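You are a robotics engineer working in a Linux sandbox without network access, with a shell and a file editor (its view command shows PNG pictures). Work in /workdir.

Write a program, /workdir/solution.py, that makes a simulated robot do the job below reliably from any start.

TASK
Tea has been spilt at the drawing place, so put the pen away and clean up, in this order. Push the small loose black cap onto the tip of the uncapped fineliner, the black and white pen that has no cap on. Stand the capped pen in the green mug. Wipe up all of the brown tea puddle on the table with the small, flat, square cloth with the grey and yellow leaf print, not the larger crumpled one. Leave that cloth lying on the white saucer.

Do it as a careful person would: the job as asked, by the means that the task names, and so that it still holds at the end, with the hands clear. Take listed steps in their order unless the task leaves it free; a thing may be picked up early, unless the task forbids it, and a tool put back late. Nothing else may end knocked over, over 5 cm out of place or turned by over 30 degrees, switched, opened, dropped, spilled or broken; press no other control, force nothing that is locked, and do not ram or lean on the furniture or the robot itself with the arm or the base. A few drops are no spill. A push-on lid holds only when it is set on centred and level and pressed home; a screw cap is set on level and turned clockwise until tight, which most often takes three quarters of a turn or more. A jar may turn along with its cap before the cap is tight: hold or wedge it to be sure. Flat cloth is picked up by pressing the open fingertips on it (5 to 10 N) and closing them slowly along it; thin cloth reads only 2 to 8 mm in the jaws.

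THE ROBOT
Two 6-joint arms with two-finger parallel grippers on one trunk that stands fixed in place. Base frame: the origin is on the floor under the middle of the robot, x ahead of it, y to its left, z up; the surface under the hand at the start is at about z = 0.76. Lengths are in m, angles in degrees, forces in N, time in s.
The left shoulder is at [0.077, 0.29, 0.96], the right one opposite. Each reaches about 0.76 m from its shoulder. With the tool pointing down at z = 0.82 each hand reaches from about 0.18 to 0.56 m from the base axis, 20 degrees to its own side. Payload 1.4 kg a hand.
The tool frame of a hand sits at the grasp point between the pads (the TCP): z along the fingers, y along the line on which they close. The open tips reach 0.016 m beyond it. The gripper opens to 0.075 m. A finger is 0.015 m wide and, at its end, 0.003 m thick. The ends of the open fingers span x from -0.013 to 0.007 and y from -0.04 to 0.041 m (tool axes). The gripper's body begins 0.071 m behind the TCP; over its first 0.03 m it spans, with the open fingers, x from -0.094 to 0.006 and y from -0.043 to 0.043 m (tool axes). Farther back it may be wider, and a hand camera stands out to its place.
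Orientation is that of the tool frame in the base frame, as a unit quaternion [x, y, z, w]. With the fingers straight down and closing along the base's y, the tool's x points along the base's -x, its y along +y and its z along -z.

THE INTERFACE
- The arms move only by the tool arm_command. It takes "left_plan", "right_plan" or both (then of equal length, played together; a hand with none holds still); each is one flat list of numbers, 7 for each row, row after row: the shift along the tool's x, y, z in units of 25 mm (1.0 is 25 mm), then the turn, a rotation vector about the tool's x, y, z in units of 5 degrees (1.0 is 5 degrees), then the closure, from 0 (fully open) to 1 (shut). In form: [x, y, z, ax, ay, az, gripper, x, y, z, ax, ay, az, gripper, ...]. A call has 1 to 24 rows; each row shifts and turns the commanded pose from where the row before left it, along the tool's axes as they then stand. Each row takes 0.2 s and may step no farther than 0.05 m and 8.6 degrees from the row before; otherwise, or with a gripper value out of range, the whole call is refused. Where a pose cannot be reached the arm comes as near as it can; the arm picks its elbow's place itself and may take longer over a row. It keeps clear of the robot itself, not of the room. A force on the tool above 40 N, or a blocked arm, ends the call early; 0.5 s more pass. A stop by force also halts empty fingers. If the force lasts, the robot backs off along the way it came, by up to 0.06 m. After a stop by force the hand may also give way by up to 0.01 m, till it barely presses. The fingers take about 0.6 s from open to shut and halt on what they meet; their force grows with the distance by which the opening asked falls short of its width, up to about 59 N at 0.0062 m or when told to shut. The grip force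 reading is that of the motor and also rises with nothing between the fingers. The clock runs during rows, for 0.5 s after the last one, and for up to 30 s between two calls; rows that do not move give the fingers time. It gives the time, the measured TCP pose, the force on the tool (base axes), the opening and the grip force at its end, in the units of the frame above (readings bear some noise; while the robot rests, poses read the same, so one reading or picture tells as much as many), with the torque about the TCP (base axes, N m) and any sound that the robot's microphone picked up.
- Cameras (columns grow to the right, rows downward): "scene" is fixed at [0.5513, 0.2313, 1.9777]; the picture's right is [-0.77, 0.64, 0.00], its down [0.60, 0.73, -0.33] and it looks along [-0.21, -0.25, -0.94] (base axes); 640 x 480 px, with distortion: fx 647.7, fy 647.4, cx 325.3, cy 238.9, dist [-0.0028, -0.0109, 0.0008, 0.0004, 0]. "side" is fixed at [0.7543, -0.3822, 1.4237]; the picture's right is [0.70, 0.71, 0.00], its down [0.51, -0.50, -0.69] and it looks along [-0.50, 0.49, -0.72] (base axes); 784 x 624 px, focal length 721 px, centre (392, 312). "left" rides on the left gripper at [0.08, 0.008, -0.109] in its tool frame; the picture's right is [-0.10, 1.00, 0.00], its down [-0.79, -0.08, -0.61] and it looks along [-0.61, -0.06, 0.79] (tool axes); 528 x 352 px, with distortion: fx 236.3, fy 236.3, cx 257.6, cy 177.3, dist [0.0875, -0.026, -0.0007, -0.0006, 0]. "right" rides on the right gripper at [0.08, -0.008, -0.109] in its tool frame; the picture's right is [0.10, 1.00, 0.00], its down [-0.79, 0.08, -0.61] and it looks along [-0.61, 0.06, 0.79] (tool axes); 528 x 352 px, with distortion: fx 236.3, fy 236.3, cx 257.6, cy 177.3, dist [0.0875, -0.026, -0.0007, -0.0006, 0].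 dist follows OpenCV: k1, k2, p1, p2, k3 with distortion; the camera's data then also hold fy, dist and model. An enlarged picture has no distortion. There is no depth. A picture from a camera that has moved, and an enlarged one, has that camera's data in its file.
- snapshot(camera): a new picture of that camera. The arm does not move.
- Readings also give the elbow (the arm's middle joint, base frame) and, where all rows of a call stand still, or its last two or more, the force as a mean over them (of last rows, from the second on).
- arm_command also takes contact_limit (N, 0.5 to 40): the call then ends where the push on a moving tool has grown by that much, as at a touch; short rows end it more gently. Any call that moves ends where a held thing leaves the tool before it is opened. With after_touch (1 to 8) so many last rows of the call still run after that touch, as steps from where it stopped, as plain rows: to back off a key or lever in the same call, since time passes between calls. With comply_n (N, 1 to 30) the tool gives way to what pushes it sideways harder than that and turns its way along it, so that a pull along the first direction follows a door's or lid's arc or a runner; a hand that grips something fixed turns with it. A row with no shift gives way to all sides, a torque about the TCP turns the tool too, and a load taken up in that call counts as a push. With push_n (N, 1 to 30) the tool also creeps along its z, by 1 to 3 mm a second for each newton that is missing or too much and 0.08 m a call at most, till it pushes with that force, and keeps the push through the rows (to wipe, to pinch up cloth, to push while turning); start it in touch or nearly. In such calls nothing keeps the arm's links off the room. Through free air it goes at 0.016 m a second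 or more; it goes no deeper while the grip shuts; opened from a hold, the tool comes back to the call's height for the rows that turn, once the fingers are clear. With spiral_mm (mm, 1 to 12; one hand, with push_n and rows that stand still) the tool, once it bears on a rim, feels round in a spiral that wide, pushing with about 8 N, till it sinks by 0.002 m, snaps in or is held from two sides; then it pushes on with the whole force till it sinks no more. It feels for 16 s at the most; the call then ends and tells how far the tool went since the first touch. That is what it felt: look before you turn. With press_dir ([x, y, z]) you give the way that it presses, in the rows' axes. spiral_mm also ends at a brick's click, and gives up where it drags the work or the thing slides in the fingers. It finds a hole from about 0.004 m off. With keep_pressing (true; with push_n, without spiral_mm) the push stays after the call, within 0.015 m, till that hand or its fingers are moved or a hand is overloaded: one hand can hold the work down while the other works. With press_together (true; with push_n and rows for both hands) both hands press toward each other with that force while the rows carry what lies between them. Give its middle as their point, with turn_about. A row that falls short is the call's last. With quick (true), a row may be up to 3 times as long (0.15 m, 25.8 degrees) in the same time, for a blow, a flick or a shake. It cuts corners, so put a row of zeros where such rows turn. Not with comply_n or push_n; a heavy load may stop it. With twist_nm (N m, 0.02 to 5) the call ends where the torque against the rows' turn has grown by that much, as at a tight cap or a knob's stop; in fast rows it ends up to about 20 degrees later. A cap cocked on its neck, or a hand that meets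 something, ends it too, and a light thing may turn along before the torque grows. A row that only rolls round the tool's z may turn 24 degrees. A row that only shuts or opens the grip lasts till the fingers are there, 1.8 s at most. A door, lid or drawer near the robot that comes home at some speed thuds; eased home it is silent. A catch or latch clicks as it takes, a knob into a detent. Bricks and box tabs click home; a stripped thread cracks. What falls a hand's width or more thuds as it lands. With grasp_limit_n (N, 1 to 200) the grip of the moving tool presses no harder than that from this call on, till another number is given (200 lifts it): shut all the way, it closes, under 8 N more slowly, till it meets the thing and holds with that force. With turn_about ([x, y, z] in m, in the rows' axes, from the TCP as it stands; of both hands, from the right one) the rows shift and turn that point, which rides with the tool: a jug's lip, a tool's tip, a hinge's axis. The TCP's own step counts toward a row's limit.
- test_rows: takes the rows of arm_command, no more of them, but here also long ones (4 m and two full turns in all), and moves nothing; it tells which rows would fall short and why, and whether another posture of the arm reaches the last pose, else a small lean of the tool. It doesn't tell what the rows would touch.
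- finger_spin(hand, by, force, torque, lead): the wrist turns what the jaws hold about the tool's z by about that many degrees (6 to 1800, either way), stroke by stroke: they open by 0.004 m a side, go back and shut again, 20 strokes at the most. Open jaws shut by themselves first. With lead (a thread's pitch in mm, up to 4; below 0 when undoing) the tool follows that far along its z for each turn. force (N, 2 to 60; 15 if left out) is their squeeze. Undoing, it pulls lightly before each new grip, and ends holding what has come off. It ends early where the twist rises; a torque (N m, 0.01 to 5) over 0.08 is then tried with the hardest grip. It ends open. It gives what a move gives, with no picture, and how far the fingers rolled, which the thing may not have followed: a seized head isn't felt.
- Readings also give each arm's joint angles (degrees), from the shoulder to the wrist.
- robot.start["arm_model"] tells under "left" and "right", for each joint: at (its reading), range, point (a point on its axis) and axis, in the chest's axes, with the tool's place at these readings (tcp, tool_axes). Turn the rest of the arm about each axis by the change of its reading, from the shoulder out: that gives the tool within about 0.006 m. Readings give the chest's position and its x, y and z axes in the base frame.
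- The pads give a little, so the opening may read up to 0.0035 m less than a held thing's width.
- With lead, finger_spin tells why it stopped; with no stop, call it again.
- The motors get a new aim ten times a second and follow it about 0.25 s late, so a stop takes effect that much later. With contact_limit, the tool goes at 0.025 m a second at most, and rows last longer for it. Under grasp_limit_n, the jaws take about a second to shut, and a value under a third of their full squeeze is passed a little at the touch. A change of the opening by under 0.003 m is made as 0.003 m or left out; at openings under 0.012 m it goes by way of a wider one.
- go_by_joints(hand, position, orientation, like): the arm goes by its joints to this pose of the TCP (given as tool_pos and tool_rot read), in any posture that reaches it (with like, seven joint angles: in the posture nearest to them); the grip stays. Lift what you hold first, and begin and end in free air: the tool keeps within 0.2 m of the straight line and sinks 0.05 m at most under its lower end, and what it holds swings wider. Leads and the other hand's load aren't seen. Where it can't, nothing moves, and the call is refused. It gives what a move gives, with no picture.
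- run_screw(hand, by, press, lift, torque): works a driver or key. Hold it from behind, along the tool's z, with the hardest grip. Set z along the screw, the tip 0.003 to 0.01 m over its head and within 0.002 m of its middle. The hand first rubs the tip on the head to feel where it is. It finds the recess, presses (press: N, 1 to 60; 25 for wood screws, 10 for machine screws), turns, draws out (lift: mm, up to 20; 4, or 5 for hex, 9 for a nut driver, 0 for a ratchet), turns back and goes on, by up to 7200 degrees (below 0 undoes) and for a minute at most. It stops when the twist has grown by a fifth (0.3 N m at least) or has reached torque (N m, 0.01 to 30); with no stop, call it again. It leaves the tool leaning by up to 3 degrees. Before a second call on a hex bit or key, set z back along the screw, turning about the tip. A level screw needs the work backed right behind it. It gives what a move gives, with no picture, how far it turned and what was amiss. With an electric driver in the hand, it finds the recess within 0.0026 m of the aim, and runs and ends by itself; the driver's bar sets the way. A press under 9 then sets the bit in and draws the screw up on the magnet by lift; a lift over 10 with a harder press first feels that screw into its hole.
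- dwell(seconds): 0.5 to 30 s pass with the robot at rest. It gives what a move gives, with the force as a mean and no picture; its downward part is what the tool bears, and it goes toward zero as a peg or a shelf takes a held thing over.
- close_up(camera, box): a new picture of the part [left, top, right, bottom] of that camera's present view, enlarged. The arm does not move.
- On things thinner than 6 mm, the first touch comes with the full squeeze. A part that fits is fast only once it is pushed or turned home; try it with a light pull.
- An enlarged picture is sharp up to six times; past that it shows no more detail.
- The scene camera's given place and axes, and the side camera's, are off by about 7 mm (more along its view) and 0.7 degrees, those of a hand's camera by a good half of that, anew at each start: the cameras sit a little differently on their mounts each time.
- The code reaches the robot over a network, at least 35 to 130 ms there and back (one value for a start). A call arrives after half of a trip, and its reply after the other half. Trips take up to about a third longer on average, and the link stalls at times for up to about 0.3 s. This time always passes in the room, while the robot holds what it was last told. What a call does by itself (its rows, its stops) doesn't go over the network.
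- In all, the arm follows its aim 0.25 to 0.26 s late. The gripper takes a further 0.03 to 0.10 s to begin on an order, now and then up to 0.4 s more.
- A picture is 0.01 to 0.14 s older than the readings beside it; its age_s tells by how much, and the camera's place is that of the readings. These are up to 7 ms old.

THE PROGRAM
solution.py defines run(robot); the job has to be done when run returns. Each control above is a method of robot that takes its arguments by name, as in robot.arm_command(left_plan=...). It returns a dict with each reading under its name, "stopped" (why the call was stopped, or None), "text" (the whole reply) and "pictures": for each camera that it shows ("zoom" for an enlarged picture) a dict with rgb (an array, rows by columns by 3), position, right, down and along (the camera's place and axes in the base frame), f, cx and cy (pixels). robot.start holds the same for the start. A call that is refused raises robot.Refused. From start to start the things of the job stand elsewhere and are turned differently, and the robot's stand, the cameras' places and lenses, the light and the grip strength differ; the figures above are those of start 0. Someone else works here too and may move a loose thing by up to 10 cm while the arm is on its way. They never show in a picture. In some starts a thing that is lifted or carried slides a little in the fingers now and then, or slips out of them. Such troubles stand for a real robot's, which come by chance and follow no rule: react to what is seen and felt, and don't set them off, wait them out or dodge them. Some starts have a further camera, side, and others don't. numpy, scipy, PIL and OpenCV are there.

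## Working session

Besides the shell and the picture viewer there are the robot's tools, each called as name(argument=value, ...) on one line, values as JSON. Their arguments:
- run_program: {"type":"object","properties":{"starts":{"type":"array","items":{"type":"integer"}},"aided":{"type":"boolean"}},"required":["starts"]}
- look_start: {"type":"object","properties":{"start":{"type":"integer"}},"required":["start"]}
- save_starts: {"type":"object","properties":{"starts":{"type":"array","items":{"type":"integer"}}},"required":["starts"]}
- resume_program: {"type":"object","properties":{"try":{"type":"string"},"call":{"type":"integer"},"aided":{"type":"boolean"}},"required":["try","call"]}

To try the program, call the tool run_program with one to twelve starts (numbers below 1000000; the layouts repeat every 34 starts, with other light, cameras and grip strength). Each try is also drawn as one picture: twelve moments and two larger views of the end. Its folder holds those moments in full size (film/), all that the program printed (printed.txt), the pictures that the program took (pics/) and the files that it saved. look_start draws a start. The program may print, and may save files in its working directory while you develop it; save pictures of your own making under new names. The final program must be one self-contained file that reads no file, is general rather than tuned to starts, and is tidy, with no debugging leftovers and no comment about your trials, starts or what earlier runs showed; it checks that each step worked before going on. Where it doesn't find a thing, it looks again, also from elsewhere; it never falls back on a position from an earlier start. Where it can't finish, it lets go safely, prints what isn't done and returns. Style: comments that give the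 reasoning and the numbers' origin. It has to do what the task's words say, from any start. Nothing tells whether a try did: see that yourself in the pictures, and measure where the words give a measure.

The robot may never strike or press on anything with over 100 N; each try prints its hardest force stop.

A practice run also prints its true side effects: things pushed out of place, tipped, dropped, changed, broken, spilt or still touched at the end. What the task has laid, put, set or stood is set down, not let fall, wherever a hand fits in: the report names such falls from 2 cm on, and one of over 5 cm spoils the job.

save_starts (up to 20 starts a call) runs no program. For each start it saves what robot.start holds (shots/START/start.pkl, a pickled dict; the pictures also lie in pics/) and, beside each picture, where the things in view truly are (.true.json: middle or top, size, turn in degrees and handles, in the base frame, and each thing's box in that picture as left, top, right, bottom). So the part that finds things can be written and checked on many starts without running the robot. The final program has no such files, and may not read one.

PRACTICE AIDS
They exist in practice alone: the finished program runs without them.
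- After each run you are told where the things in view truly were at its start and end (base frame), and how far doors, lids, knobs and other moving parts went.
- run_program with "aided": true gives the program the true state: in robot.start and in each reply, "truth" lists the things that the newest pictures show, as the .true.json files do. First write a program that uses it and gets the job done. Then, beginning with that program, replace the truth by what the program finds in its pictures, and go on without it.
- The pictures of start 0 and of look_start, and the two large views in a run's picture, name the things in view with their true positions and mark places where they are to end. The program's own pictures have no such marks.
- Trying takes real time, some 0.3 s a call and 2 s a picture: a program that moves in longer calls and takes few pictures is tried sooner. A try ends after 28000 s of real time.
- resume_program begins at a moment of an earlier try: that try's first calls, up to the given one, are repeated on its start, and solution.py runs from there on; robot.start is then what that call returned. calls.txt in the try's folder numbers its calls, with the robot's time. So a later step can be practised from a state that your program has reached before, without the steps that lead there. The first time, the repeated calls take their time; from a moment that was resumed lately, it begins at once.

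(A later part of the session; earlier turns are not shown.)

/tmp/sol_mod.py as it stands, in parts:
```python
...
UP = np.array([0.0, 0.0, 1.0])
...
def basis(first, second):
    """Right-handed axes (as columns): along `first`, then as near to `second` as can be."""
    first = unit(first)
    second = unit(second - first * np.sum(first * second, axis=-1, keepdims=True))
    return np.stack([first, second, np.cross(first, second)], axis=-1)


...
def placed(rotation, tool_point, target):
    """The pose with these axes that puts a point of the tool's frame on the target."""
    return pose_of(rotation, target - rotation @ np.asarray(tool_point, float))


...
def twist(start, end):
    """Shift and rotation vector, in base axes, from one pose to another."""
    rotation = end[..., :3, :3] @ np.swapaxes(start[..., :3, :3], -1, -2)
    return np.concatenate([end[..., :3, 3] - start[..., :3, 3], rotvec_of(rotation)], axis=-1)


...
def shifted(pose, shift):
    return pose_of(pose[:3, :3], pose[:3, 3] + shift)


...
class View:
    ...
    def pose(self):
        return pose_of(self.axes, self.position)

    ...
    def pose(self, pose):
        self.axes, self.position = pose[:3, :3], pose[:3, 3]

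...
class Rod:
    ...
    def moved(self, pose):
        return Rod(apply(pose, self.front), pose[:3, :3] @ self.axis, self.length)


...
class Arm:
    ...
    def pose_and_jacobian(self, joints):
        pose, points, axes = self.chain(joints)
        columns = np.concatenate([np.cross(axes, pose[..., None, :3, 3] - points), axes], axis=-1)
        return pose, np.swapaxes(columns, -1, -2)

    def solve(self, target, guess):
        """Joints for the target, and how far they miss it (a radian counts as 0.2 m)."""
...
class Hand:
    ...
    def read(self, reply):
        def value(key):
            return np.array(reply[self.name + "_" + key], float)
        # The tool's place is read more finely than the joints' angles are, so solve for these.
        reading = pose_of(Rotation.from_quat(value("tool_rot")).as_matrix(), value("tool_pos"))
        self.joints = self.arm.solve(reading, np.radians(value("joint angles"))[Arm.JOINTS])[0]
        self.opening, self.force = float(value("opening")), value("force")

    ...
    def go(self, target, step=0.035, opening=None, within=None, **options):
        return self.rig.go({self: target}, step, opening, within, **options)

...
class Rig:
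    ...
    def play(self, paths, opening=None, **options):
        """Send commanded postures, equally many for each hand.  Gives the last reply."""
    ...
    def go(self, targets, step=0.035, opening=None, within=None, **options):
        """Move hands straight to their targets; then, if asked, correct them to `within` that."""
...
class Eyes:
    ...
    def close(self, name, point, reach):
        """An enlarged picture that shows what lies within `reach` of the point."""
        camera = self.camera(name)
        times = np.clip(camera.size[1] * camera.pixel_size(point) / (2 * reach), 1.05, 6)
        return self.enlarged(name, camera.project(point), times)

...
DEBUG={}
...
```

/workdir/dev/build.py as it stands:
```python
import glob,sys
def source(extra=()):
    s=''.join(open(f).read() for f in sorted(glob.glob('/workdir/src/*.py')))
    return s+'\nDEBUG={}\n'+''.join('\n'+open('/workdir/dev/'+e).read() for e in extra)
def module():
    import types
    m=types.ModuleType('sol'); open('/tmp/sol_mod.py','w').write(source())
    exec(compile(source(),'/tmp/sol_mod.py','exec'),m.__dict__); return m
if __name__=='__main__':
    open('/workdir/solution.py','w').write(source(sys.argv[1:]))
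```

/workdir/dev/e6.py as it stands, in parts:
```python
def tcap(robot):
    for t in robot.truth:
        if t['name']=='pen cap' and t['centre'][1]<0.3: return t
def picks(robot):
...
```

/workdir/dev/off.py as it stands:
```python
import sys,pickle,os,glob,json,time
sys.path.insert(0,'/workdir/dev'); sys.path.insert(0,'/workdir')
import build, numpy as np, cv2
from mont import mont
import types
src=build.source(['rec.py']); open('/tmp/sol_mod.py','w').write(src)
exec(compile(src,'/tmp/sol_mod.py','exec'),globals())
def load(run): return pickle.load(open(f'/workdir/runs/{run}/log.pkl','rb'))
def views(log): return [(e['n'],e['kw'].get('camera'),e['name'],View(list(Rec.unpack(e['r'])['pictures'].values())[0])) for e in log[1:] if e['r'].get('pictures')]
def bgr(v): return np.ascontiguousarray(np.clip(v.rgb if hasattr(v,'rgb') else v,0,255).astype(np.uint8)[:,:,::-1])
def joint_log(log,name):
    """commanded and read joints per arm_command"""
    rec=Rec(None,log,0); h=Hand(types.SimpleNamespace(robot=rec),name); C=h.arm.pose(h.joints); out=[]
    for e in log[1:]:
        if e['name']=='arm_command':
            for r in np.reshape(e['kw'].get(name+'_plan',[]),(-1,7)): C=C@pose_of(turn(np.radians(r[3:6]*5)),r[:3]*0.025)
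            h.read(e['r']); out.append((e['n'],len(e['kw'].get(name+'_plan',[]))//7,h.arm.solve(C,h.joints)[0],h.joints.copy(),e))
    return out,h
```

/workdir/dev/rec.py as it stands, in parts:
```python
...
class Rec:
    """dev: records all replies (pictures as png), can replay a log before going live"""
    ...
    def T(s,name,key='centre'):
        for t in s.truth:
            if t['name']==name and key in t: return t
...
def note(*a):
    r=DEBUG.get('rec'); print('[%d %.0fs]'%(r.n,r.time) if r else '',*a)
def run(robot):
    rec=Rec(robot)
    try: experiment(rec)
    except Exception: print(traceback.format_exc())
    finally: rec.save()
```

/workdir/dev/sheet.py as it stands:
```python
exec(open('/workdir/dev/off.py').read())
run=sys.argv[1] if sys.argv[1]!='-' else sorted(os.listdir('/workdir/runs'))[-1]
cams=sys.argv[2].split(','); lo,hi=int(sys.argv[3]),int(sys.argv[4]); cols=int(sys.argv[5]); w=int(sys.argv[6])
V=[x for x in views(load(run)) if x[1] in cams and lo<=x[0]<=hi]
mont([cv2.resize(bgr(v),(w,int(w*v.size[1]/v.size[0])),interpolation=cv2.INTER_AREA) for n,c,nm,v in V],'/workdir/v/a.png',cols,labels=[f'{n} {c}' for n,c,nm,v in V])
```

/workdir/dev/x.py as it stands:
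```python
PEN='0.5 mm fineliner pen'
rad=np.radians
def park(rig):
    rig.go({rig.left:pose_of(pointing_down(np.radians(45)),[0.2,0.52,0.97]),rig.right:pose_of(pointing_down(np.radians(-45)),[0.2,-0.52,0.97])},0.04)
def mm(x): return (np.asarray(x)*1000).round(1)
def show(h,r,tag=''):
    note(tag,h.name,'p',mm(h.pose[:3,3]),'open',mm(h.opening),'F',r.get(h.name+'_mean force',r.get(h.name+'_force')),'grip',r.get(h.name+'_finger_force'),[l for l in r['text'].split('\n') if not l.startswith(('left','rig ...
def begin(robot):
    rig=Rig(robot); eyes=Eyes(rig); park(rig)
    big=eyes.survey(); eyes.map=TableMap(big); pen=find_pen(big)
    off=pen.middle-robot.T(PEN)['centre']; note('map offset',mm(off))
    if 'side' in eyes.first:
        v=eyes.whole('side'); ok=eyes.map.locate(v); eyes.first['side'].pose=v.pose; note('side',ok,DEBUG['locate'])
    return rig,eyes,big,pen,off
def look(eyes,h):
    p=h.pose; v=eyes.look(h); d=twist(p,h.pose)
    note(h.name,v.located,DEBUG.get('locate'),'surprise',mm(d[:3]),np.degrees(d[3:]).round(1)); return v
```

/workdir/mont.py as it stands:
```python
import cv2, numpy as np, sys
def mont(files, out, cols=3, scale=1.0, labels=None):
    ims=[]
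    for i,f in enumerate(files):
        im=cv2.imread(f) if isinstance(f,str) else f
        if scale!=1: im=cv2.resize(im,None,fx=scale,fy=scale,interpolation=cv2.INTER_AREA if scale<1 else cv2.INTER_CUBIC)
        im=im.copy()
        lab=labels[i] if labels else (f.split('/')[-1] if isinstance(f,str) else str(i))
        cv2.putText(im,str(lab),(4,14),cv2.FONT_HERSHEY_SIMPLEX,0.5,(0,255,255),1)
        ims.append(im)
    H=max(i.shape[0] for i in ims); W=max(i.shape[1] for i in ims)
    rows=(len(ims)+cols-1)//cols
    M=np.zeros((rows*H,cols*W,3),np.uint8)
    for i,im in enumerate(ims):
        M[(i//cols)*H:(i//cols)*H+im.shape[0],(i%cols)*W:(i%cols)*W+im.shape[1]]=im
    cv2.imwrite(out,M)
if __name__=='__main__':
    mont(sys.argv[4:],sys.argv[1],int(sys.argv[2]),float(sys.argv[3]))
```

```bash
cd /workdir && cut -c1-260 runs/011_start0/printed.txt | head -40; python3 dev/sheet.py - side,right,scene 7 999 6 320
```

```text
[5 4s] map offset [-7.5  4.1  0. ]
[6 4s] side True (969, 1112)
[9 15s] left True (208, 333) surprise [-3.8  7.4 -0.4] [ 0.9 -0.1 -0.2]
[12 19s] left True (155, 246) surprise [ 0.1 -0.6 -0.5] [ 0.1 -0.  -0. ]
[13 22s] down left p [393.2  89.9 777. ] open 30.5 F [-1.3, 0.9, 4.0] grip 0.0 []
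[392.9  90.  759.9]
[14 24s] shut left p [394.2  88.6 776.9] open 8.8 F [0.64, -0.63, 3.07] grip 58.8 []
[15 24s] left True (136, 208) surprise [-0.4  0.5  1.3] [-0.   0.1 -0.2]
[16 24s] pen in hand [-65.9   0.5  37.8] [-0.9409  0.0035  0.3388]
[20 30s] right True (228, 307) surprise [-10.6   9.4   3.7] [ 3.2 -1.3  1.5]
[22 33s] right True (212, 280) surprise [-1.9  0.4  0.2] [0.1 0.2 0.2]
[29 41s] right True (173, 233) surprise [ 1.7 -1.8 -0.4] [-0.  -0.  -0.2]
[33 45s] soft right p [329.8   0.9 790.7] open 9.7 F [1.75, 2.14, -0.44] grip 22.0 []
[34 46s] shut right p [329.5   1.1 790.7] open 9.2 F [1.65, 1.97, -0.13] grip 59.0 []
[35 46s] right True (181, 243) surprise [-0.1 -0.1  0. ] [ 0.1 -0.   0.1]
[37 46s] {'name': 'pen cap', 'centre': [0.339, 0.0, 0.779], 'size': [0.01, 0.012, 0.038], 'yaw': -90.0, 'tilt': 1, 'foot_top_z': [0.76, 0.798]}
[37 46s] cap in hand [ 7.8  2.2 29.8] [0.344  0.0005 0.939 ]
[39 51s] (array([ 0.4375, -0.0402,  0.8797]), array([ -70.402 ,   39.2288,   34.127 , -115.4661]), array([1.3279, 1.0641, 2.5283, 1.8036, 1.0584, 1.0525, 3.4428, 1.1626, 2.8274, 3.618 ]))
[42 55s] right True (205, 280) surprise [ 0.2 -4.   0.8] [ 0.1 -1.3 -0.8]
[44 59s] left True (91, 129) surprise [-0.9  0.8 -2.4] [ 0.2  0.1 -0.2]
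[47 59s] align true gap 35.8 lateral [1.5 1.4 1. ] | kin gap 39.1 [-0.9  0.9  1.4] tilts 52 50 kin [51.5 50.5] ang 1.7
[51 63s] align true gap 10.6 lateral [0.4 0.2 0. ] | kin gap 13.8 [-2.6 -0.7  0.3] tilts 52 50 kin [51.7 50.5] ang 1.6
[55 64s] align true gap 4.3 lateral [-1.1 -0.4 -0. ] | kin gap 7.0 [-3.4 -1.5 -0.3] tilts 52 50 kin [51.7 50.6] ang 1.5
[59 66s] before true gap 3.2 lateral [ 0.2 -0.2 -0.3] | kin gap 6.0 [-2.3 -1.1 -0.3] tilts 52 50 kin [51.7 50.6] ang 1.5
[61 69s] in 8 left p [410.6  16.8 839.5] open 8.8 F [0.8, 0.9, -3.0] grip 58.8 []
[61 69s]  left p [410.6  16.8 839.5] open 8.8 F [0.07, 0.96, -2.98] grip 59.1 []
[61 69s]  right p [441.3 -66.4 901.1] open 9.2 F [-0.07, -0.84, 1.57] grip 58.7 []
[62 69s] pushed true gap 0.1 lateral [-0.4  2.   2.4] | kin gap 2.6 [-3.3  1.3  2.9] tilts 53 50 kin [52.6 50.5] ang 2.4
[64 72s] in 16 left p [411.   15.5 839.2] open 8.8 F [0.0, 2.5, -3.8] grip 58.9 []
[64 72s]  left p [411.   15.5 839.2] open 8.8 F [-0.23, 2.02, -3.19] grip 59.0 []
[64 72s]  right p [441.3 -66.4 901. ] open 9.2 F [-0.06, -0.73, 1.62] grip 58.5 []
[67 72s] pushed true gap -0.2 lateral [-2.   3.3  4.6] | kin gap 2.0 [-4.3  2.7  4.9] tilts 54 50 kin [53.8 50.6] ang 3.7
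[69 74s] in 22 left p [413.2  10.6 842.6] open 8.8 F [-0.6, 1.2, -3.5] grip 58.9 []
[69 74s]  left p [413.2  10.6 842.6] open 8.8 F [0.36, 1.04, -2.92] grip 58.6 []
[69 74s]  right p [441.3 -66.5 900.9] open 9.2 F [-0.26, -0.62, 1.61] grip 59.3 []
[70 74s] pushed true gap -6.5 lateral [-3.2  3.8  5.7] | kin gap -4.3 [-4.7  3.1  5.5] tilts 54 50 kin [53.9 50.6] ang 3.7
[72 77s] in 30 left p [414.1   3.4 847.2] open 8.8 F [-0.4, 1.7, -3.2] grip 58.7 []
[72 77s]  left p [414.1   3.4 847.2] open 8.8 F [0.17, 1.46, -3.62] grip 58.9 []
[72 77s]  right p [441.2 -66.5 900.8] open 9.2 F [-0.1, -0.91, 1.5] grip 59.2 []
[73 77s] pushed true gap -15.1 lateral [-1.8  4.5  5.9] | kin gap -12.8 [-3.3  4.   5.9] tilts 54 50 kin [53.7 50.6] ang 3.3
```

View /workdir/v/a.png

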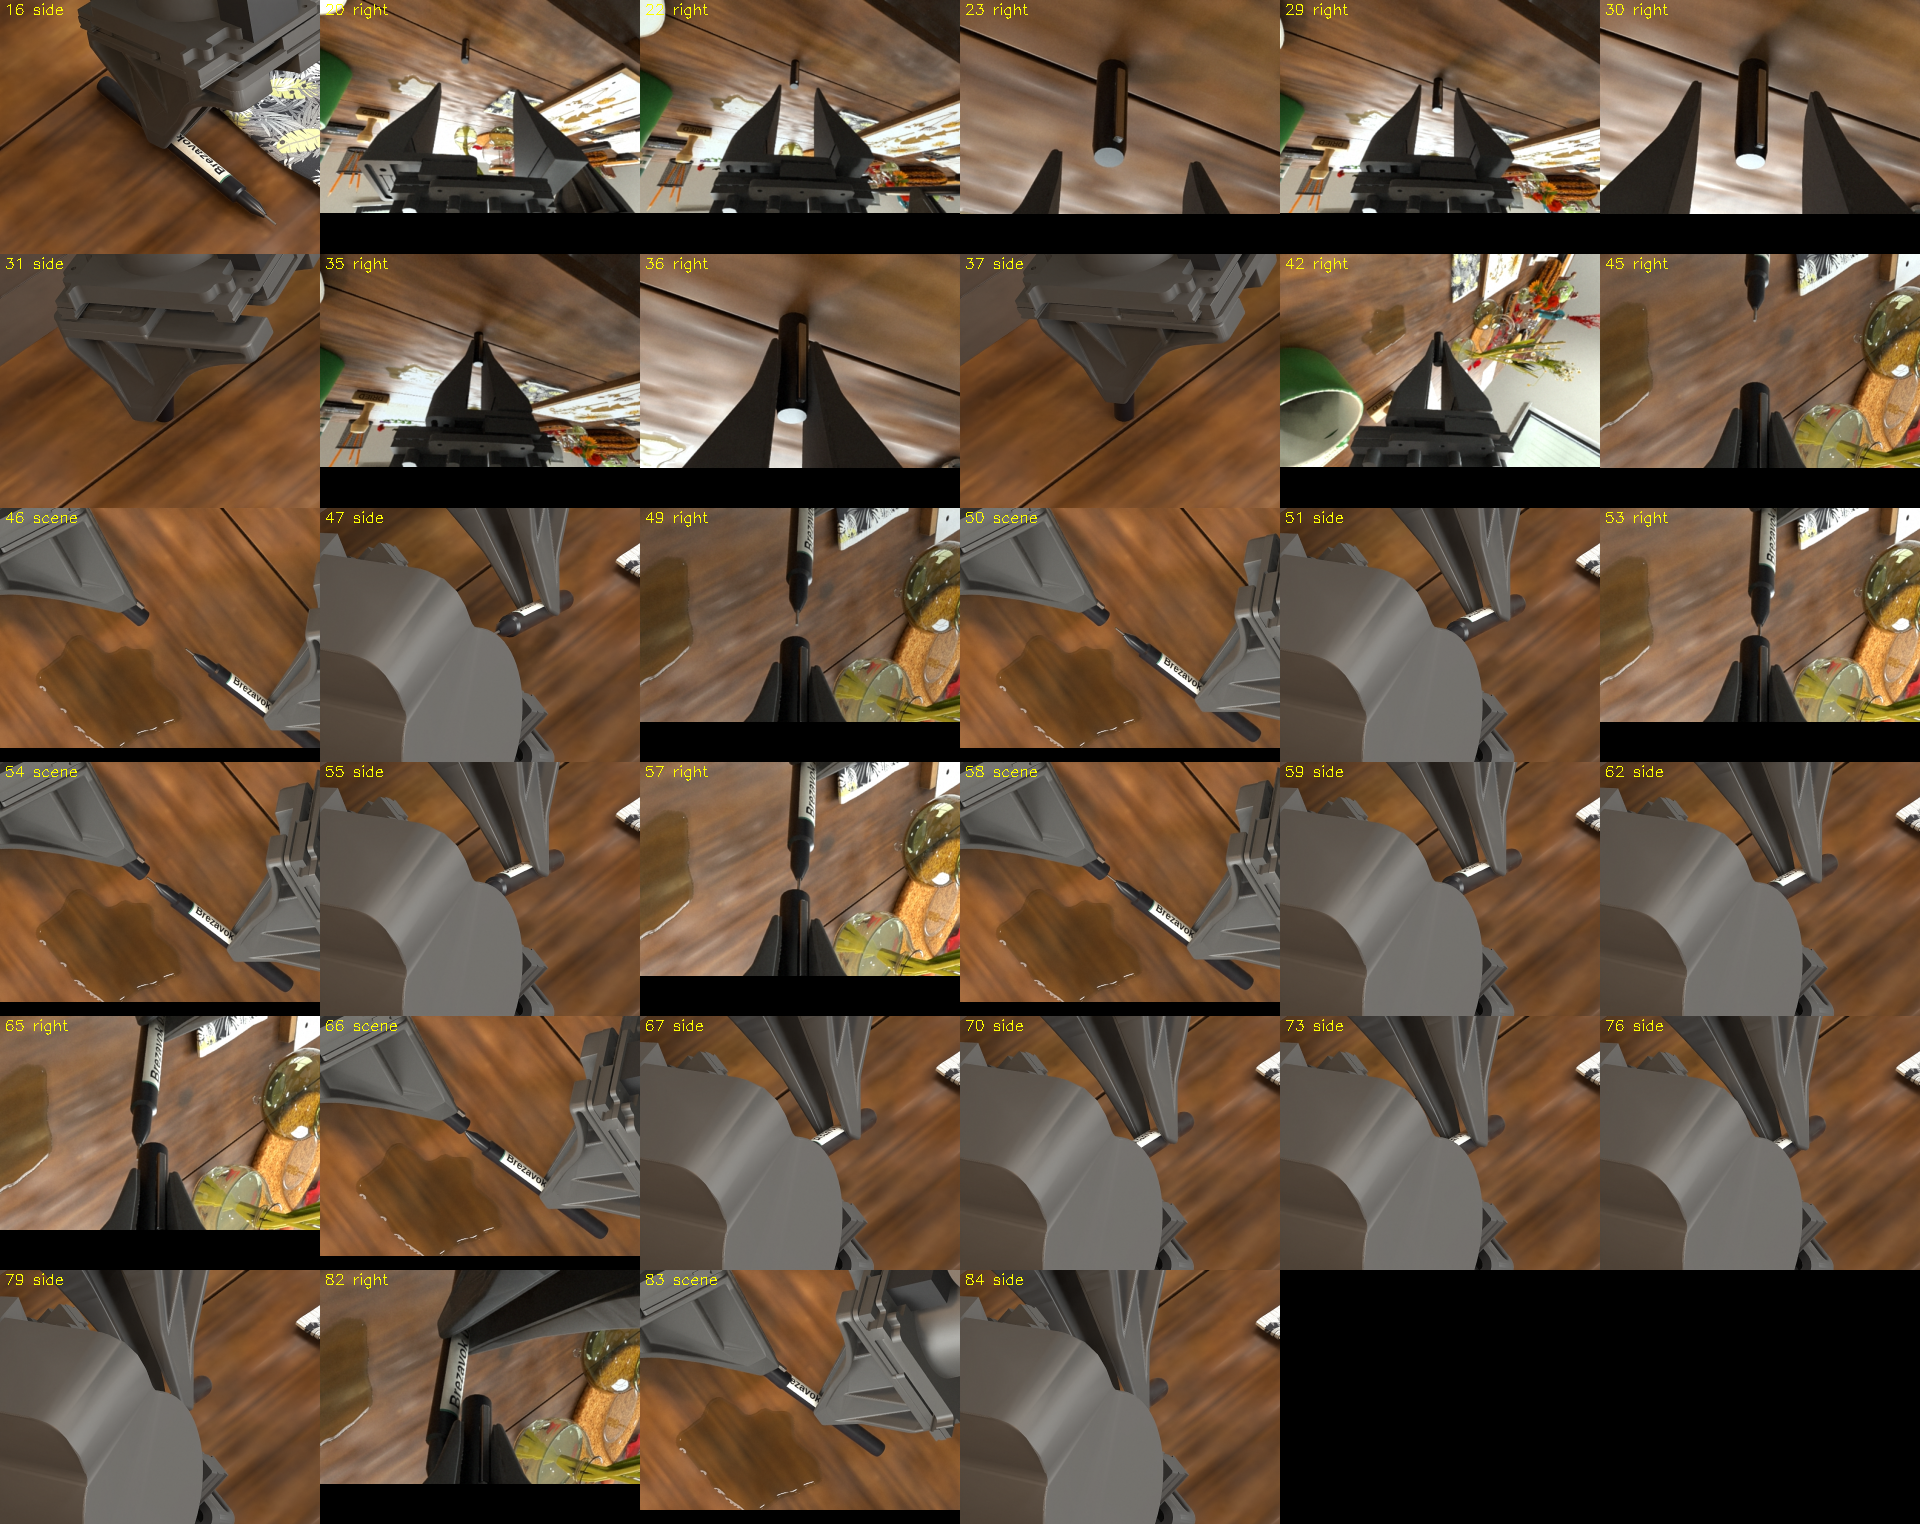

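```bash
cd /workdir && python3 - <<'E'
exec(open('/workdir/dev/off.py').read())
np.set_printoptions(precision=2,suppress=True,linewidth=200,sign=' ',floatmode='fixed')
log=load('011_start0')
out,h=joint_log(log,'left'); pc=pq=None
for n,k,c,q,e in out:
    if k and pc is not None and 42<n: print(n,'%2d'%k,'q',np.degrees(q),'dc',np.degrees(c-pc),'lag',np.degrees(c-q),twist(h.arm.pose(q),h.arm.pose(c))[:3]*1000)
    pc,pq=c,q
print(log[63]['r']['text'])
E
```

```text
43 12 q [ 42.33  29.66 145.86 -62.29  95.92 -25.03] dc [  21.14   26.00   26.50 -100.70    1.19  -41.06] lag [ 0.35  0.56 -0.53 -0.57 -0.00 -0.06] [ 0.84 -4.37  0.60]
48  7 q [ 43.47  26.87 141.60 -55.15  96.79 -24.83] dc [ 1.13 -3.94 -4.20  8.01  1.43  0.84] lag [ 0.34 -0.58 -0.48  0.29  0.56  0.59] [ 1.40 -3.44  5.90]
52  3 q [ 43.71  26.24 140.42 -53.32  97.01 -24.73] dc [ 0.17 -0.52 -1.10  1.67 -0.02 -0.20] lag [ 0.28 -0.48 -0.39  0.13  0.32  0.30] [ 1.15 -3.19  5.29]
56  2 q [ 43.94  26.13 140.38 -53.16  97.22 -24.64] dc [ 0.16 -0.27 -0.10  0.41  0.15  0.06] lag [ 0.21 -0.63 -0.46  0.38  0.25  0.27] [ 1.51 -3.01  5.98]
60  4 q [ 44.29  26.09 138.75 -50.45  97.45 -24.52] dc [ 0.46  0.05 -1.68  2.38  0.36  0.01] lag [ 0.31 -0.55 -0.51  0.05  0.37  0.15] [ 1.83 -3.94  6.95]
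61  2 q [ 44.29  26.09 138.75 -50.45  97.45 -24.52] dc [-0.00 -0.00 -0.00  0.00 -0.00  0.00] lag [ 0.31 -0.55 -0.51  0.05  0.37  0.15] [ 1.83 -3.94  6.95]
63  4 q [ 44.54  25.74 137.57 -47.62  97.92 -24.44] dc [ 0.46 -0.40 -1.52  1.95  0.42  0.19] lag [ 0.52 -0.60 -0.84 -0.83  0.32  0.26] [ 3.50 -8.43 12.34]
64  2 q [ 44.54  25.74 137.57 -47.62  97.92 -24.44] dc [ 0.00  0.00 -0.00 -0.00  0.00 -0.00] lag [ 0.52 -0.60 -0.84 -0.83  0.32  0.26] [ 3.50 -8.43 12.34]
68  4 q [ 44.90  25.68 136.27 -46.25  98.27 -24.48] dc [ 0.33 -0.25 -1.16  1.44  0.30  0.14] lag [ 0.49 -0.79 -0.71 -0.75  0.28  0.43] [ 2.95 -7.97 12.86]
69  2 q [ 44.91  25.67 136.25 -46.22  98.28 -24.47] dc [ 0.00 -0.00 -0.00  0.00  0.00 -0.00] lag [ 0.48 -0.78 -0.69 -0.79  0.27  0.43] [ 2.95 -7.87 12.76]
71  4 q [ 45.53  25.49 134.85 -44.77  98.62 -24.16] dc [ 0.43 -0.28 -1.58  1.89  0.39  0.18] lag [ 0.30 -0.88 -0.86 -0.34  0.32  0.30] [ 4.01 -6.65 13.23]
72  2 q [ 45.55  25.49 134.85 -44.77  98.64 -24.15] dc [ 0.00  0.00 -0.00 -0.00  0.00 -0.00] lag [ 0.28 -0.88 -0.86 -0.34  0.29  0.28] [ 4.11 -6.55 13.23]
74  4 q [ 45.86  25.33 133.05 -41.41  99.62 -23.91] dc [ 0.52 -0.25 -2.03  2.32  0.47  0.21] lag [ 0.48 -0.96 -1.10 -1.39 -0.21  0.25] [  4.89 -11.98  18.87]
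75  2 q [ 45.85  25.32 133.07 -41.44  99.53 -24.05] dc [ 0.00 -0.00 -0.00  0.00 -0.00  0.00] lag [ 0.49 -0.96 -1.11 -1.35 -0.12  0.40] [  4.89 -11.88  18.77]
77  4 q [ 46.72  25.24 130.60 -39.21  99.91 -23.78] dc [ 0.50 -0.15 -2.08  2.27  0.45  0.20] lag [ 0.12 -1.03 -0.73 -1.32 -0.04  0.33] [ 5.28 -7.60 17.20]
78  2 q [ 46.72  25.25 130.68 -39.40  99.82 -23.74] dc [ 0.00 -0.00 -0.00  0.00  0.00  0.00] lag [ 0.13 -1.03 -0.80 -1.12  0.04  0.29] [ 5.38 -7.40 17.10]
80  4 q [ 47.06  25.16 128.76 -36.79 100.11 -23.59] dc [ 0.48 -0.05 -2.14  2.23  0.43  0.20] lag [ 0.26 -0.99 -1.02 -1.50  0.19  0.34] [ 6.06 -9.42 19.62]
81  2 q [ 47.06  25.16 128.76 -36.79 100.11 -23.59] dc [ 0.00 -0.00  0.00 -0.00  0.00  0.00] lag [ 0.26 -0.99 -1.02 -1.50  0.19  0.34] [ 6.06 -9.42 19.62]
time: 70.6
left_tool_pos: [0.4151, 0.0079, 0.8417]
left_tool_rot: [0.448, 0.717, -0.035, 0.533]
left_force: [0.0, 2.5, -3.8]
left_wrist_torque: [-0.07, -0.03, -0.06]
left_opening: 0.0088
left_finger_force: 58.9
left_joint angles: [44.6, 25.9, 0.0, 137.6, -47.8, 98.1, -24.5]
left_elbow: [0.1559, 0.2051, 1.1981]
right_tool_pos: [0.4492, -0.0647, 0.8937]
right_tool_rot: [0.139, 0.922, 0.361, -0.023]
right_force: [-0.1, -0.9, 1.3]
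right_wrist_torque: [0.02, -0.03, 0.03]
right_opening: 0.0092
right_finger_force: 59.3
right_joint angles: [15.0, 37.1, 0.0, 87.6, 38.1, 50.6, 38.3]
right_elbow: [0.233, -0.2539, 1.1709]
left joints allow a turn about the tool's z of: [90.0, -140.0]
chest position: [-0.0001, -0.0, 0.9599]
chest axes: [[1.0, 0.0, 0.0], [0.0, 1.0, 0.0], [0.0, 0.0, 1.0]]
```

```bash
cd /workdir && sed -n '55,60p' runs/011_start0/calls.txt | cut -c1-150; python3 - <<'E'
exec(open('/workdir/dev/off.py').read())
V={n:v for n,c,nm,v in views(load('011_start0'))}
g=lambda im:(255*(im/255.)**0.65).astype(np.uint8)
mont([g(bgr(V[n]))[:352,140:400] for n in(49,57,65)]+[g(bgr(V[n]))[70:422,190:450] for n in(50,58,66)],'v/a.png',3,2.0)
E
```

```text
55 64.8 s close_up
56 65.9 s arm_command
57 66.1 s close_up
58 66.2 s close_up
59 66.4 s close_up
60 67.9 s arm_command
```

View /workdir/v/a.png

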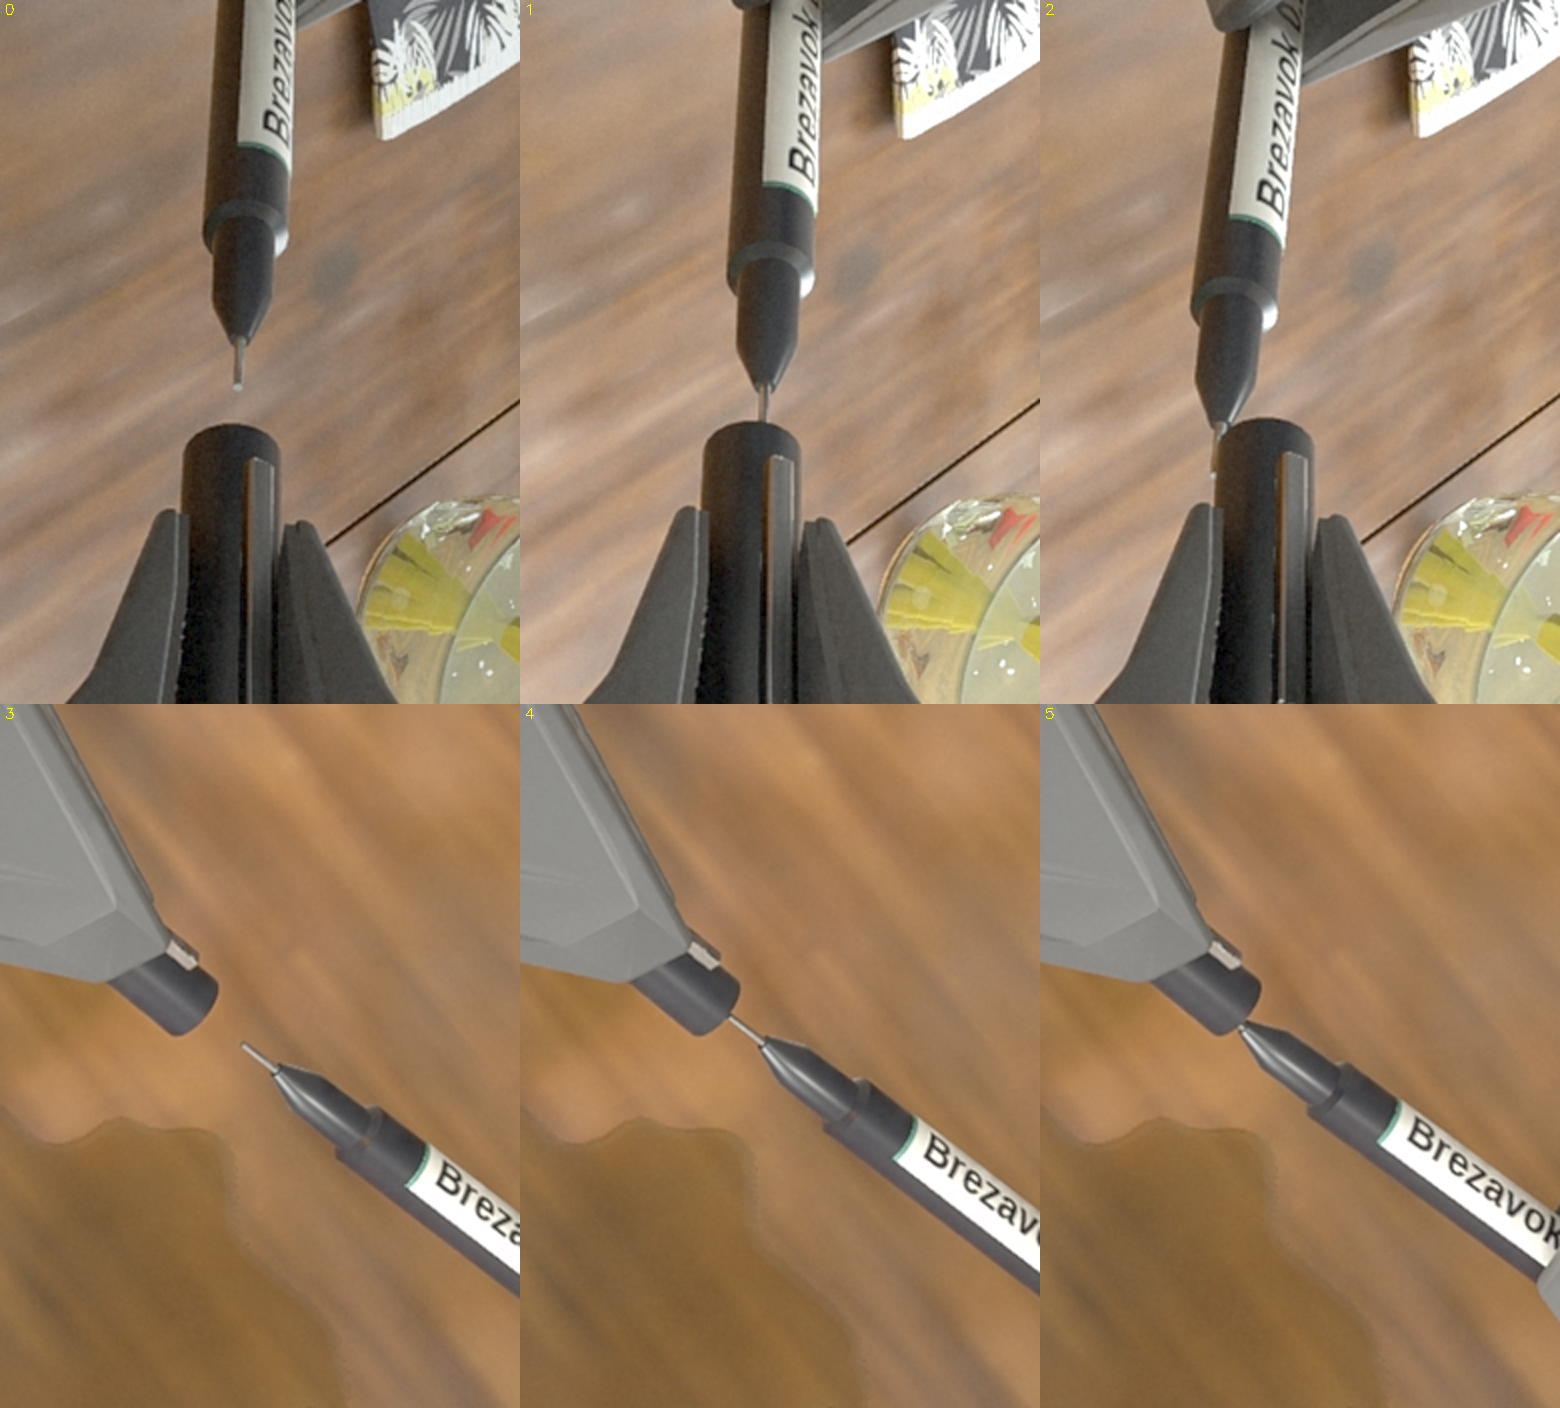

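```bash
cd /workdir && python3 - <<'E'
s=open('dev/rec.py').read()
s=s.replace("    rec=Rec(robot)\n","    rp=globals().get('REPLAY')\n    rec=Rec(robot,pickle.load(open('/workdir/runs/%s/log.pkl'%rp[0],'rb')),rp[1]) if rp else Rec(robot)\n")
s=s.replace("    r=DEBUG.get('rec'); print(","    r=DEBUG.get('rec')\n    if r and r.replay and r.n<r.upto: return\n    print(")
open('dev/rec.py','w').write(s)
E
cat > dev/e7.py <<'E'
REPLAY=('011_start0',59)
def experiment(robot):
    rig,eyes,big,off,held_pen,held_cap,PL,PR,a,m=picks(robot); L,R=rig.hands
    def state(tag,all=True):
        if all: eyes.close('right',m-0.01*a,0.04); eyes.close('scene',m-0.01*a,0.04)
        eyes.close('side',m-0.01*a,0.05)
        p,c=held_pen.moved(L.pose),held_cap.moved(R.pose); tp,tc=robot.T(PEN),tcap(robot)
        d=(np.array(tc['centre'])+0.019*c.axis)-(np.array(tp['centre'])+0.06*p.axis)
        note(tag,'true gap %.1f'%(d@a*1000),'lateral',mm(d-a*(d@a)),'tilts',tp['tilt'],tc['tilt'])
        return d-a*(d@a),d@a
    for gap in (0.01,0.004,0.003):
        lat,g=state('align'); T=shifted(L.pose,lat+(g-gap)*a); L.go(T,0.005,within=0.001)
    lat,g=state('before')
    held_pen.front=held_pen.front+L.pose[:3,:3].T@(held_cap.moved(R.pose).front-held_pen.moved(L.pose).front-g*a)
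    B=basis(a,UP); R0=R.joints.copy(); RL=L.pose[:3,:3]
    for k in range(40):
        p,c=held_pen.moved(L.pose),held_cap.moved(R.pose); e=(c.front-p.front)@B
        want=placed(RL,held_pen.front,p.front+B@[0.0012,0.8*e[1],0.8*e[2]])
        dq=np.linalg.solve(L.arm.pose_and_jacobian(L.joints)[1],twist(L.pose,want)*[1,1,1,1,1,1])
        r=rig.play({L:np.linspace(L.command,L.command+dq,3)[1:]})
        p,c=held_pen.moved(L.pose),held_cap.moved(R.pose); e=(c.front-p.front)@B
        note('e',mm(e),'ang',np.degrees(np.cross(p.axis,-c.axis)@B).round(1),'FL',(L.force@B).round(1),'FR',(R.force@B).round(1),'lag',np.degrees(L.command-L.joints).round(1),[l for l in r['text'].split('\n') if not l.startswith(('left','right','time','chest'))])
        if k%10==9: state('see')
E
python3 dev/build.py rec.py x.py e6.py e7.py
```

```text
(no output)
```

resume_program(try="011_start0", call=59, aided=true)

```text
start 0: the program ran to its end; ended at 126 s after 52 calls; force stops 0; side effects: liner near is still touched; liner near/cap is still touched; picture: runs/012_start0/film.png
truly, at the start (base frame, m): 0.5 mm fineliner pen middle [0.416, 0.084, 0.765], turned -99.0 degrees; mug top [0.477, -0.18, 0.767], turned -2.0 degrees; leaf print cloth middle [0.442, 0.163, 0.763], its own corners [[0.397, 0.215, 0.762], [0.392, 0.205, 0.766], [0.488, 0.206, 0.766], [0.493, 0.204, 0.762]], 55% lying open; saucer middle [0.321, -0.177, 0.769], turned -165.0 degrees; mug middle [0.495, -0.181, 0.807], turned -2.0 degrees; pen cap middle [0.339, 0.0, 0.779], turned -90.0 degrees; pressed cranesbill middle [0.343, 0.276, 0.773], turned -90.0 degrees; pressed rock rose middle [0.323, 0.306, 0.773], turned -90.0 degrees; pressed flowering sprig middle [0.443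, 0.288, 0.773], turned -90.0 degrees; pressed dandelion leaf middle [0.371, 0.335, 0.773], turned -90.0 degrees; magnifying glass middle [0.4, -0.429, 0.764], turned -90.0 degrees; flower press board middle [0.396, 0.331, 0.766], turned -91.0 degrees; blotting board middle [0.404, 0.338, 0.772], turned -90.0 degrees; round glass cup middle [0.557, 0.214, 0.794], turned -48.0 degrees; pressed seed head middle [0.344, 0.395, 0.773], turned -90.0 degrees; lemongrass bunch middle [0.592, 0.149, 0.875], turned -90.0 degrees
truly, at the end (base frame, m): 0.5 mm fineliner pen middle [0.433, -0.005, 0.841], turned -138.0 degrees; mug top [0.477, -0.18, 0.767], turned -2.0 degrees; leaf print cloth middle [0.442, 0.163, 0.763], its own corners [[0.397, 0.215, 0.762], [0.392, 0.205, 0.766], [0.488, 0.206, 0.766], [0.493, 0.204, 0.762]], 55% lying open; saucer middle [0.321, -0.177, 0.769], turned -165.0 degrees; pen cap middle [0.453, -0.063, 0.89], turned -129.0 degrees; mug middle [0.495, -0.181, 0.807], turned -2.0 degrees; rubber stamp middle [0.62, -0.12, 0.799], turned -90.0 degrees; lemongrass bunch middle [0.592, 0.149, 0.875], turned -90.0 degrees; lemongrass vase middle [0.622, 0.122, 0.796], turned -90.0 degrees; round glass cup middle [0.557, 0.214, 0.794], turned -48.0 degrees; pressed cranesbill middle [0.343, 0.276, 0.773], turned -90.0 degrees; pressed flowering sprig middle [0.443, 0.288, 0.773], turned -90.0 degrees; pad of herb labels middle [0.61, -0.27, 0.764], turned -90.0 degrees; rose petal middle [0.65, 0.167, 0.763], turned 80.0 degrees; pressed rock rose middle [0.323, 0.306, 0.773], turned -90.0 degrees; flower press board middle [0.396, 0.331, 0.766], turned -91.0 degrees
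truly, parts that move: phone side button slides from 0 (shut) to 1 (open) mm: -0 at the start, -0 to -0 on the way, -0 at the end
L [-3.9  3.  -0.5] FR [1.3 0.9 0. ] lag [ 0.7 -0.2 -1.4 -3.2 -0.8 -0. ] []
[88 108s] e [-1.3  0.5 -0.2] ang [-0.  -1.5  1.4] FL [-3.6  2.1  0.9] FR [0.7 0.4 0.1] lag [ 0.5 -0.3 -1.5 -3.1 -1.1 -0.2] []
[89 109s] e [-1.4  0.5 -0.2] ang [-0.  -1.4  1.6] FL [-3.6  2.1  0.2] FR [1.1 0.  0.2] lag [ 0.4 -0.5 -1.5 -3.  -1.5 -0.1] []
[90 110s] e [-1.6  0.3 -0.3] ang [-0.  -1.3  1.6] FL [-4.   1.   0.9] FR [ 2.8 -0.6  1.2] lag [ 0.3 -0.5 -1.5 -3.1 -1.8 -0. ] []
[91 111s] e [-1.5  0.3 -0.1] ang [-0.  -1.5  1.5] FL [-4.4  1.6  1.3] FR [ 2.3 -0.4  0.2] lag [ 0.3 -0.6 -1.5 -3.3 -1.9 -0.2] []
[92 112s] e [-1.6  0.3 -0. ] ang [-0.  -1.6  1.7] FL [-4.3  0.2  1.6] FR [1.9 0.3 0.7] lag [ 0.3 -0.4 -1.5 -3.8 -1.8 -0.2] []
[93 113s] e [-1.6  0.4 -0. ] ang [-0.  -1.6  1.7] FL [-4.9  2.2  1.4] FR [2.3 0.6 1.2] lag [ 0.4 -0.3 -1.5 -4.2 -1.7 -0.3] []
[94 114s] e [-1.8  0.4  0.2] ang [-0.  -1.6  1.5] FL [-3.   3.1  1.9] FR [1.9 0.7 0.5] lag [ 0.4 -0.3 -1.4 -4.4 -1.7 -0.4] []
[95 115s] e [-1.8  0.4  0.2] ang [-0.  -1.6  1.5] FL [-4.8  2.6  2.3] FR [1.5 0.5 0.6] lag [ 0.5 -0.3 -1.5 -4.6 -1.8 -0.5] []
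[98 115s] see true gap 0.0 lateral [-1.  -0.6 -0.2] tilts 52 50
[99 117s] e [-1.9  0.2 -0.3] ang [-0.  -1.4  1.4] FL [-3.5  2.8  0.7] FR [ 2.1  0.4 -0.3] lag [ 0.7 -0.4 -1.6 -4.4 -1.1 -0.4] []
[100 118s] e [-1.9  0.  -0.1] ang [-0.  -1.4  1.7] FL [-4.4  2.   0.7] FR [3.5 0.  0.5] lag [ 0.9 -0.5 -1.7 -4.2 -0.8 -0.1] []
[101 119s] e [-2.   0.1 -0.1] ang [-0.  -1.6  1.8] FL [-5.4  1.8  0.9] FR [2.1 0.5 0.8] lag [ 0.8 -0.6 -1.8 -4.2 -1.  -0. ] []
[102 120s] e [-2.   0.1 -0.1] ang [-0.  -1.5  1.8] FL [-5.7  2.7  0.3] FR [ 2.7 -0.4  0.3] lag [ 0.8 -0.6 -1.9 -4.  -1.2  0.2] []
[103 121s] e [-2.1  0.3  0.1] ang [-0.  -1.9  1.8] FL [-5.7  2.2  1.2] FR [ 2.1 -0.3  0.4] lag [ 0.8 -0.6 -1.9 -4.2 -1.3  0.2] []
[104 122s] e [-2.3  0.4 -0.2] ang [-0.  -1.9  1.9] FL [-5.2  1.5 -0.6] FR [3.2 0.2 0.8] lag [ 0.7 -0.6 -1.8 -4.5 -1.6  0.1] []
[105 123s] e [-2.3  0.3 -0.1] ang [-0.  -1.9  1.8] FL [-3.2  0.5  1. ] FR [2.4 0.3 0.7] lag [ 0.7 -0.6 -1.9 -4.6 -1.8  0.1] []
[106 124s] e [-2.7  0.5 -0.1] ang [-0.  -2.   1.8] FL [-5.9  0.9  1.3] FR [ 2.8 -0.2  0.1] lag [ 0.6 -0.6 -1.8 -4.9 -2.  -0. ] []
[107 125s] e [-2.6  0.6  0. ] ang [-0.  -2.   1.8] FL [-5.4  2.8  1.8] FR [2.1 0.8 0.5] lag [ 0.6 -0.6 -1.9 -5.1 -2.2 -0.1] []
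[108 126s] e [-2.6  0.4 -0.2] ang [-0.  -1.9  1.8] FL [-5.   1.8  1.6] FR [ 2.7 -0.2  0.9] lag [ 0.6 -0.6 -2.  -5.2 -2.1 -0.1] []
[111 126s] see true gap -0.5 lateral [0.4 0.2 0. ] tilts 52 50
```

```bash
cd /workdir && d=$(ls runs | tail -1); echo $d; cut -c1-200 runs/$d/printed.txt | head -30; python3 dev/sheet.py - right,scene 60 999 4 420
```

```text
012_start0
[392.9  90.  759.9]
[59 66s] before true gap 3.2 lateral [ 0.2 -0.2 -0.3] tilts 52 50
[60 84s] e [ 0.1 -0.8  0.7] ang [-0.  -0.8  1. ] FL [-3.1 -1.3 -0.3] FR [0.9 0.2 0.1] lag [ 0.2 -0.6 -0.4  0.2  0.3  0.2] []
[61 86s] e [ 0.  -0.3  0.5] ang [-0.  -1.1  1.2] FL [-2.5 -0.5  0.4] FR [0.7 0.3 0.2] lag [ 0.2 -0.6 -0.5  0.3  0.1  0.1] []
[62 86s] e [ 0.1 -0.   0.5] ang [-0.  -0.8  1.2] FL [-0.4 -1.1 -0.3] FR [ 2.2 -0.1  1. ] lag [ 0.3 -0.6 -0.6  0.4  0.1  0.2] []
[63 88s] e [-0.2  0.1  0.2] ang [-0.  -0.9  1.3] FL [-2.9 -1.5 -0.2] FR [ 2.  -0.7  0.9] lag [ 0.3 -0.5 -0.6 -0.   0.1  0.3] []
[64 89s] e [-0.4  0.3  0.1] ang [-0.  -1.1  1.4] FL [-3.2 -2.  -0.8] FR [ 1.8  0.1 -0.5] lag [ 0.3 -0.3 -0.6 -0.6 -0.1  0.1] []
[65 90s] e [-0.4  0.4 -0.1] ang [-0.  -1.   1.4] FL [-1.7  0.8 -0.5] FR [1.9 1.3 0.5] lag [ 0.3 -0.2 -0.6 -1.  -0.   0. ] []
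[66 91s] e [-0.5  0.3  0.1] ang [-0.  -1.1  1.4] FL [-2.7  0.7 -0.3] FR [2.7 0.1 0.6] lag [ 0.3 -0.1 -0.7 -1.5 -0.2 -0.1] []
[67 92s] e [-0.5  0.4  0. ] ang [-0.  -1.   1.4] FL [-2.1  1.   0.1] FR [ 1.5 -0.5  1.8] lag [ 0.3  0.1 -0.7 -1.9 -0.3 -0.1] []
[68 93s] e [-0.6  0.5  0.2] ang [-0.  -1.   1.4] FL [-2.1  2.5  0.3] FR [0.9 0.9 0.8] lag [ 0.4  0.2 -0.6 -2.4 -0.2 -0.1] []
[69 94s] e [-0.5  0.5 -0. ] ang [-0.  -1.   1.4] FL [-2.1  3.2  0.2] FR [0.3 1.  0.9] lag [ 0.4  0.3 -0.6 -2.8 -0.1 -0.1] []
[72 94s] see true gap 0.3 lateral [-0.2 -0.3 -0.2] tilts 52 50
[73 95s] e [ 0.1 -0.3 -0.2] ang [-0.  -1.3  1.2] FL [-0.6  0.1 -1.7] FR [ 0.8  0.9 -4.2] lag [ 0.4  0.  -0.7 -2.4 -0.5 -0.2] []
[74 96s] e [-0.6  0.3 -0.4] ang [-0.  -1.1  1.2] FL [-1.2  1.4  0.1] FR [ 1.   0.7 -0.3] lag [ 0.2 -0.1 -0.9 -2.  -1.  -0.3] []
[75 97s] e [-0.7  0.4 -0. ] ang [-0.  -1.1  1.4] FL [-2.3  2.1  1.6] FR [ 2.   1.3 -0.2] lag [ 0.2 -0.2 -1.  -1.9 -1.1 -0.3] []
[76 98s] e [-0.9  0.4 -0.2] ang [-0.  -0.9  1.5] FL [-2.9  0.8  1.5] FR [ 1.6  1.4 -0.5] lag [ 0.2 -0.3 -1.1 -1.7 -1.1 -0.3] []
[77 99s] e [-0.9  0.1  0.2] ang [-0.  -1.   1.6] FL [-3.5  1.4  0.9] FR [ 3.4  0.3 -0.7] lag [ 0.3 -0.5 -1.  -1.9 -0.9 -0.2] []
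[78 100s] e [-1.1  0.2  0.3] ang [-0.  -1.2  1.8] FL [-3.5  0.2  0.6] FR [ 1.   0.6 -0.4] lag [ 0.3 -0.4 -0.9 -2.4 -1.  -0.2] []
[79 101s] e [-1.1  0.3  0.1] ang [-0.  -1.1  1.8] FL [-2.5  1.7  1. ] FR [ 2.   0.1 -0.3] lag [ 0.4 -0.3 -0.9 -2.8 -0.9 -0. ] []
[80 102s] e [-1.1  0.4 -0.1] ang [-0.  -1.2  1.6] FL [-0.8  1.7 -0.8] FR [2.5 1.1 0. ] lag [ 0.5 -0.3 -1.  -2.9 -0.8 -0. ] []
[81 104s] e [-1.2  0.4 -0. ] ang [-0.  -1.2  1.6] FL [-2.3  1.8  0.7] FR [ 1.3 -0.1  0.9] lag [ 0.5 -0.2 -1.1 -3.  -0.7  0. ] []
[82 104s] e [-1.2  0.2 -0. ] ang [-0.  -1.2  1.6] FL [-3.   1.3  0.6] FR [3.7 0.6 0. ] lag [ 0.6 -0.2 -1.2 -3.2 -0.6  0.1] []
[85 104s] see true gap 0.3 lateral [ 0.  -0.3 -0.4] tilts 52 50
[86 106s] e [-1.2  0.3 -0. ] ang [-0.  -1.2  1.6] FL [-3.2  2.2  0.4] FR [ 1.6  0.7 -0.8] lag [ 0.7 -0.2 -1.3 -3.3 -0.5  0.1] []
[87 107s] e [-1.2  0.5 -0.1] ang [-0.  -1.5  1.4] FL [-3.9  3.  -0.5] FR [1.3 0.9 0. ] lag [ 0.7 -0.2 -1.4 -3.2 -0.8 -0. ] []
[88 108s] e [-1.3  0.5 -0.2] ang [-0.  -1.5  1.4] FL [-3.6  2.1  0.9] FR [0.7 0.4 0.1] lag [ 0.5 -0.3 -1.5 -3.1 -1.1 -0.2] []
[89 109s] e [-1.4  0.5 -0.2] ang [-0.  -1.4  1.6] FL [-3.6  2.1  0.2] FR [1.1 0.  0.2] lag [ 0.4 -0.5 -1.5 -3.  -1.5 -0.1] []
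[90 110s] e [-1.6  0.3 -0.3] ang [-0.  -1.3  1.6] FL [-4.   1.   0.9] FR [ 2.8 -0.6  1.2] lag [ 0.3 -0.5 -1.5 -3.1 -1.8 -0. ] []
[91 111s] e [-1.5  0.3 -0.1] ang [-0.  -1.5  1.5] FL [-4.4  1.6  1.3] FR [ 2.3 -0.4  0.2] lag [ 0.3 -0.6 -1.5 -3.3 -1.9 -0.2] []
```

```bash
cd /workdir && python3 - <<'E'
exec(open('/workdir/dev/off.py').read())
V={n:v for n,c,nm,v in views(load('012_start0'))}
g=lambda im:(255*(im/255.)**0.65).astype(np.uint8)
W={n:v for n,c,nm,v in views(load('011_start0'))}
mont([g(bgr(V[n]))[90:290,200:340] for n in(70,96,109)]+[g(bgr(V[n]))[150:350,240:380] for n in(71,97,110)],'v/a.png',6,2.0)
a=cv2.imread('v/a.png'); b=cv2.resize(g(bgr(W[44]))[60:260,130:410],None,fx=3,fy=3,interpolation=cv2.INTER_CUBIC); b=np.pad(b,((0,0),(0,a.shape[1]-b.shape[1]),(0,0)))
cv2.imwrite('v/a.png',np.vstack([a,b]))
E
```

```text
(no output)
```

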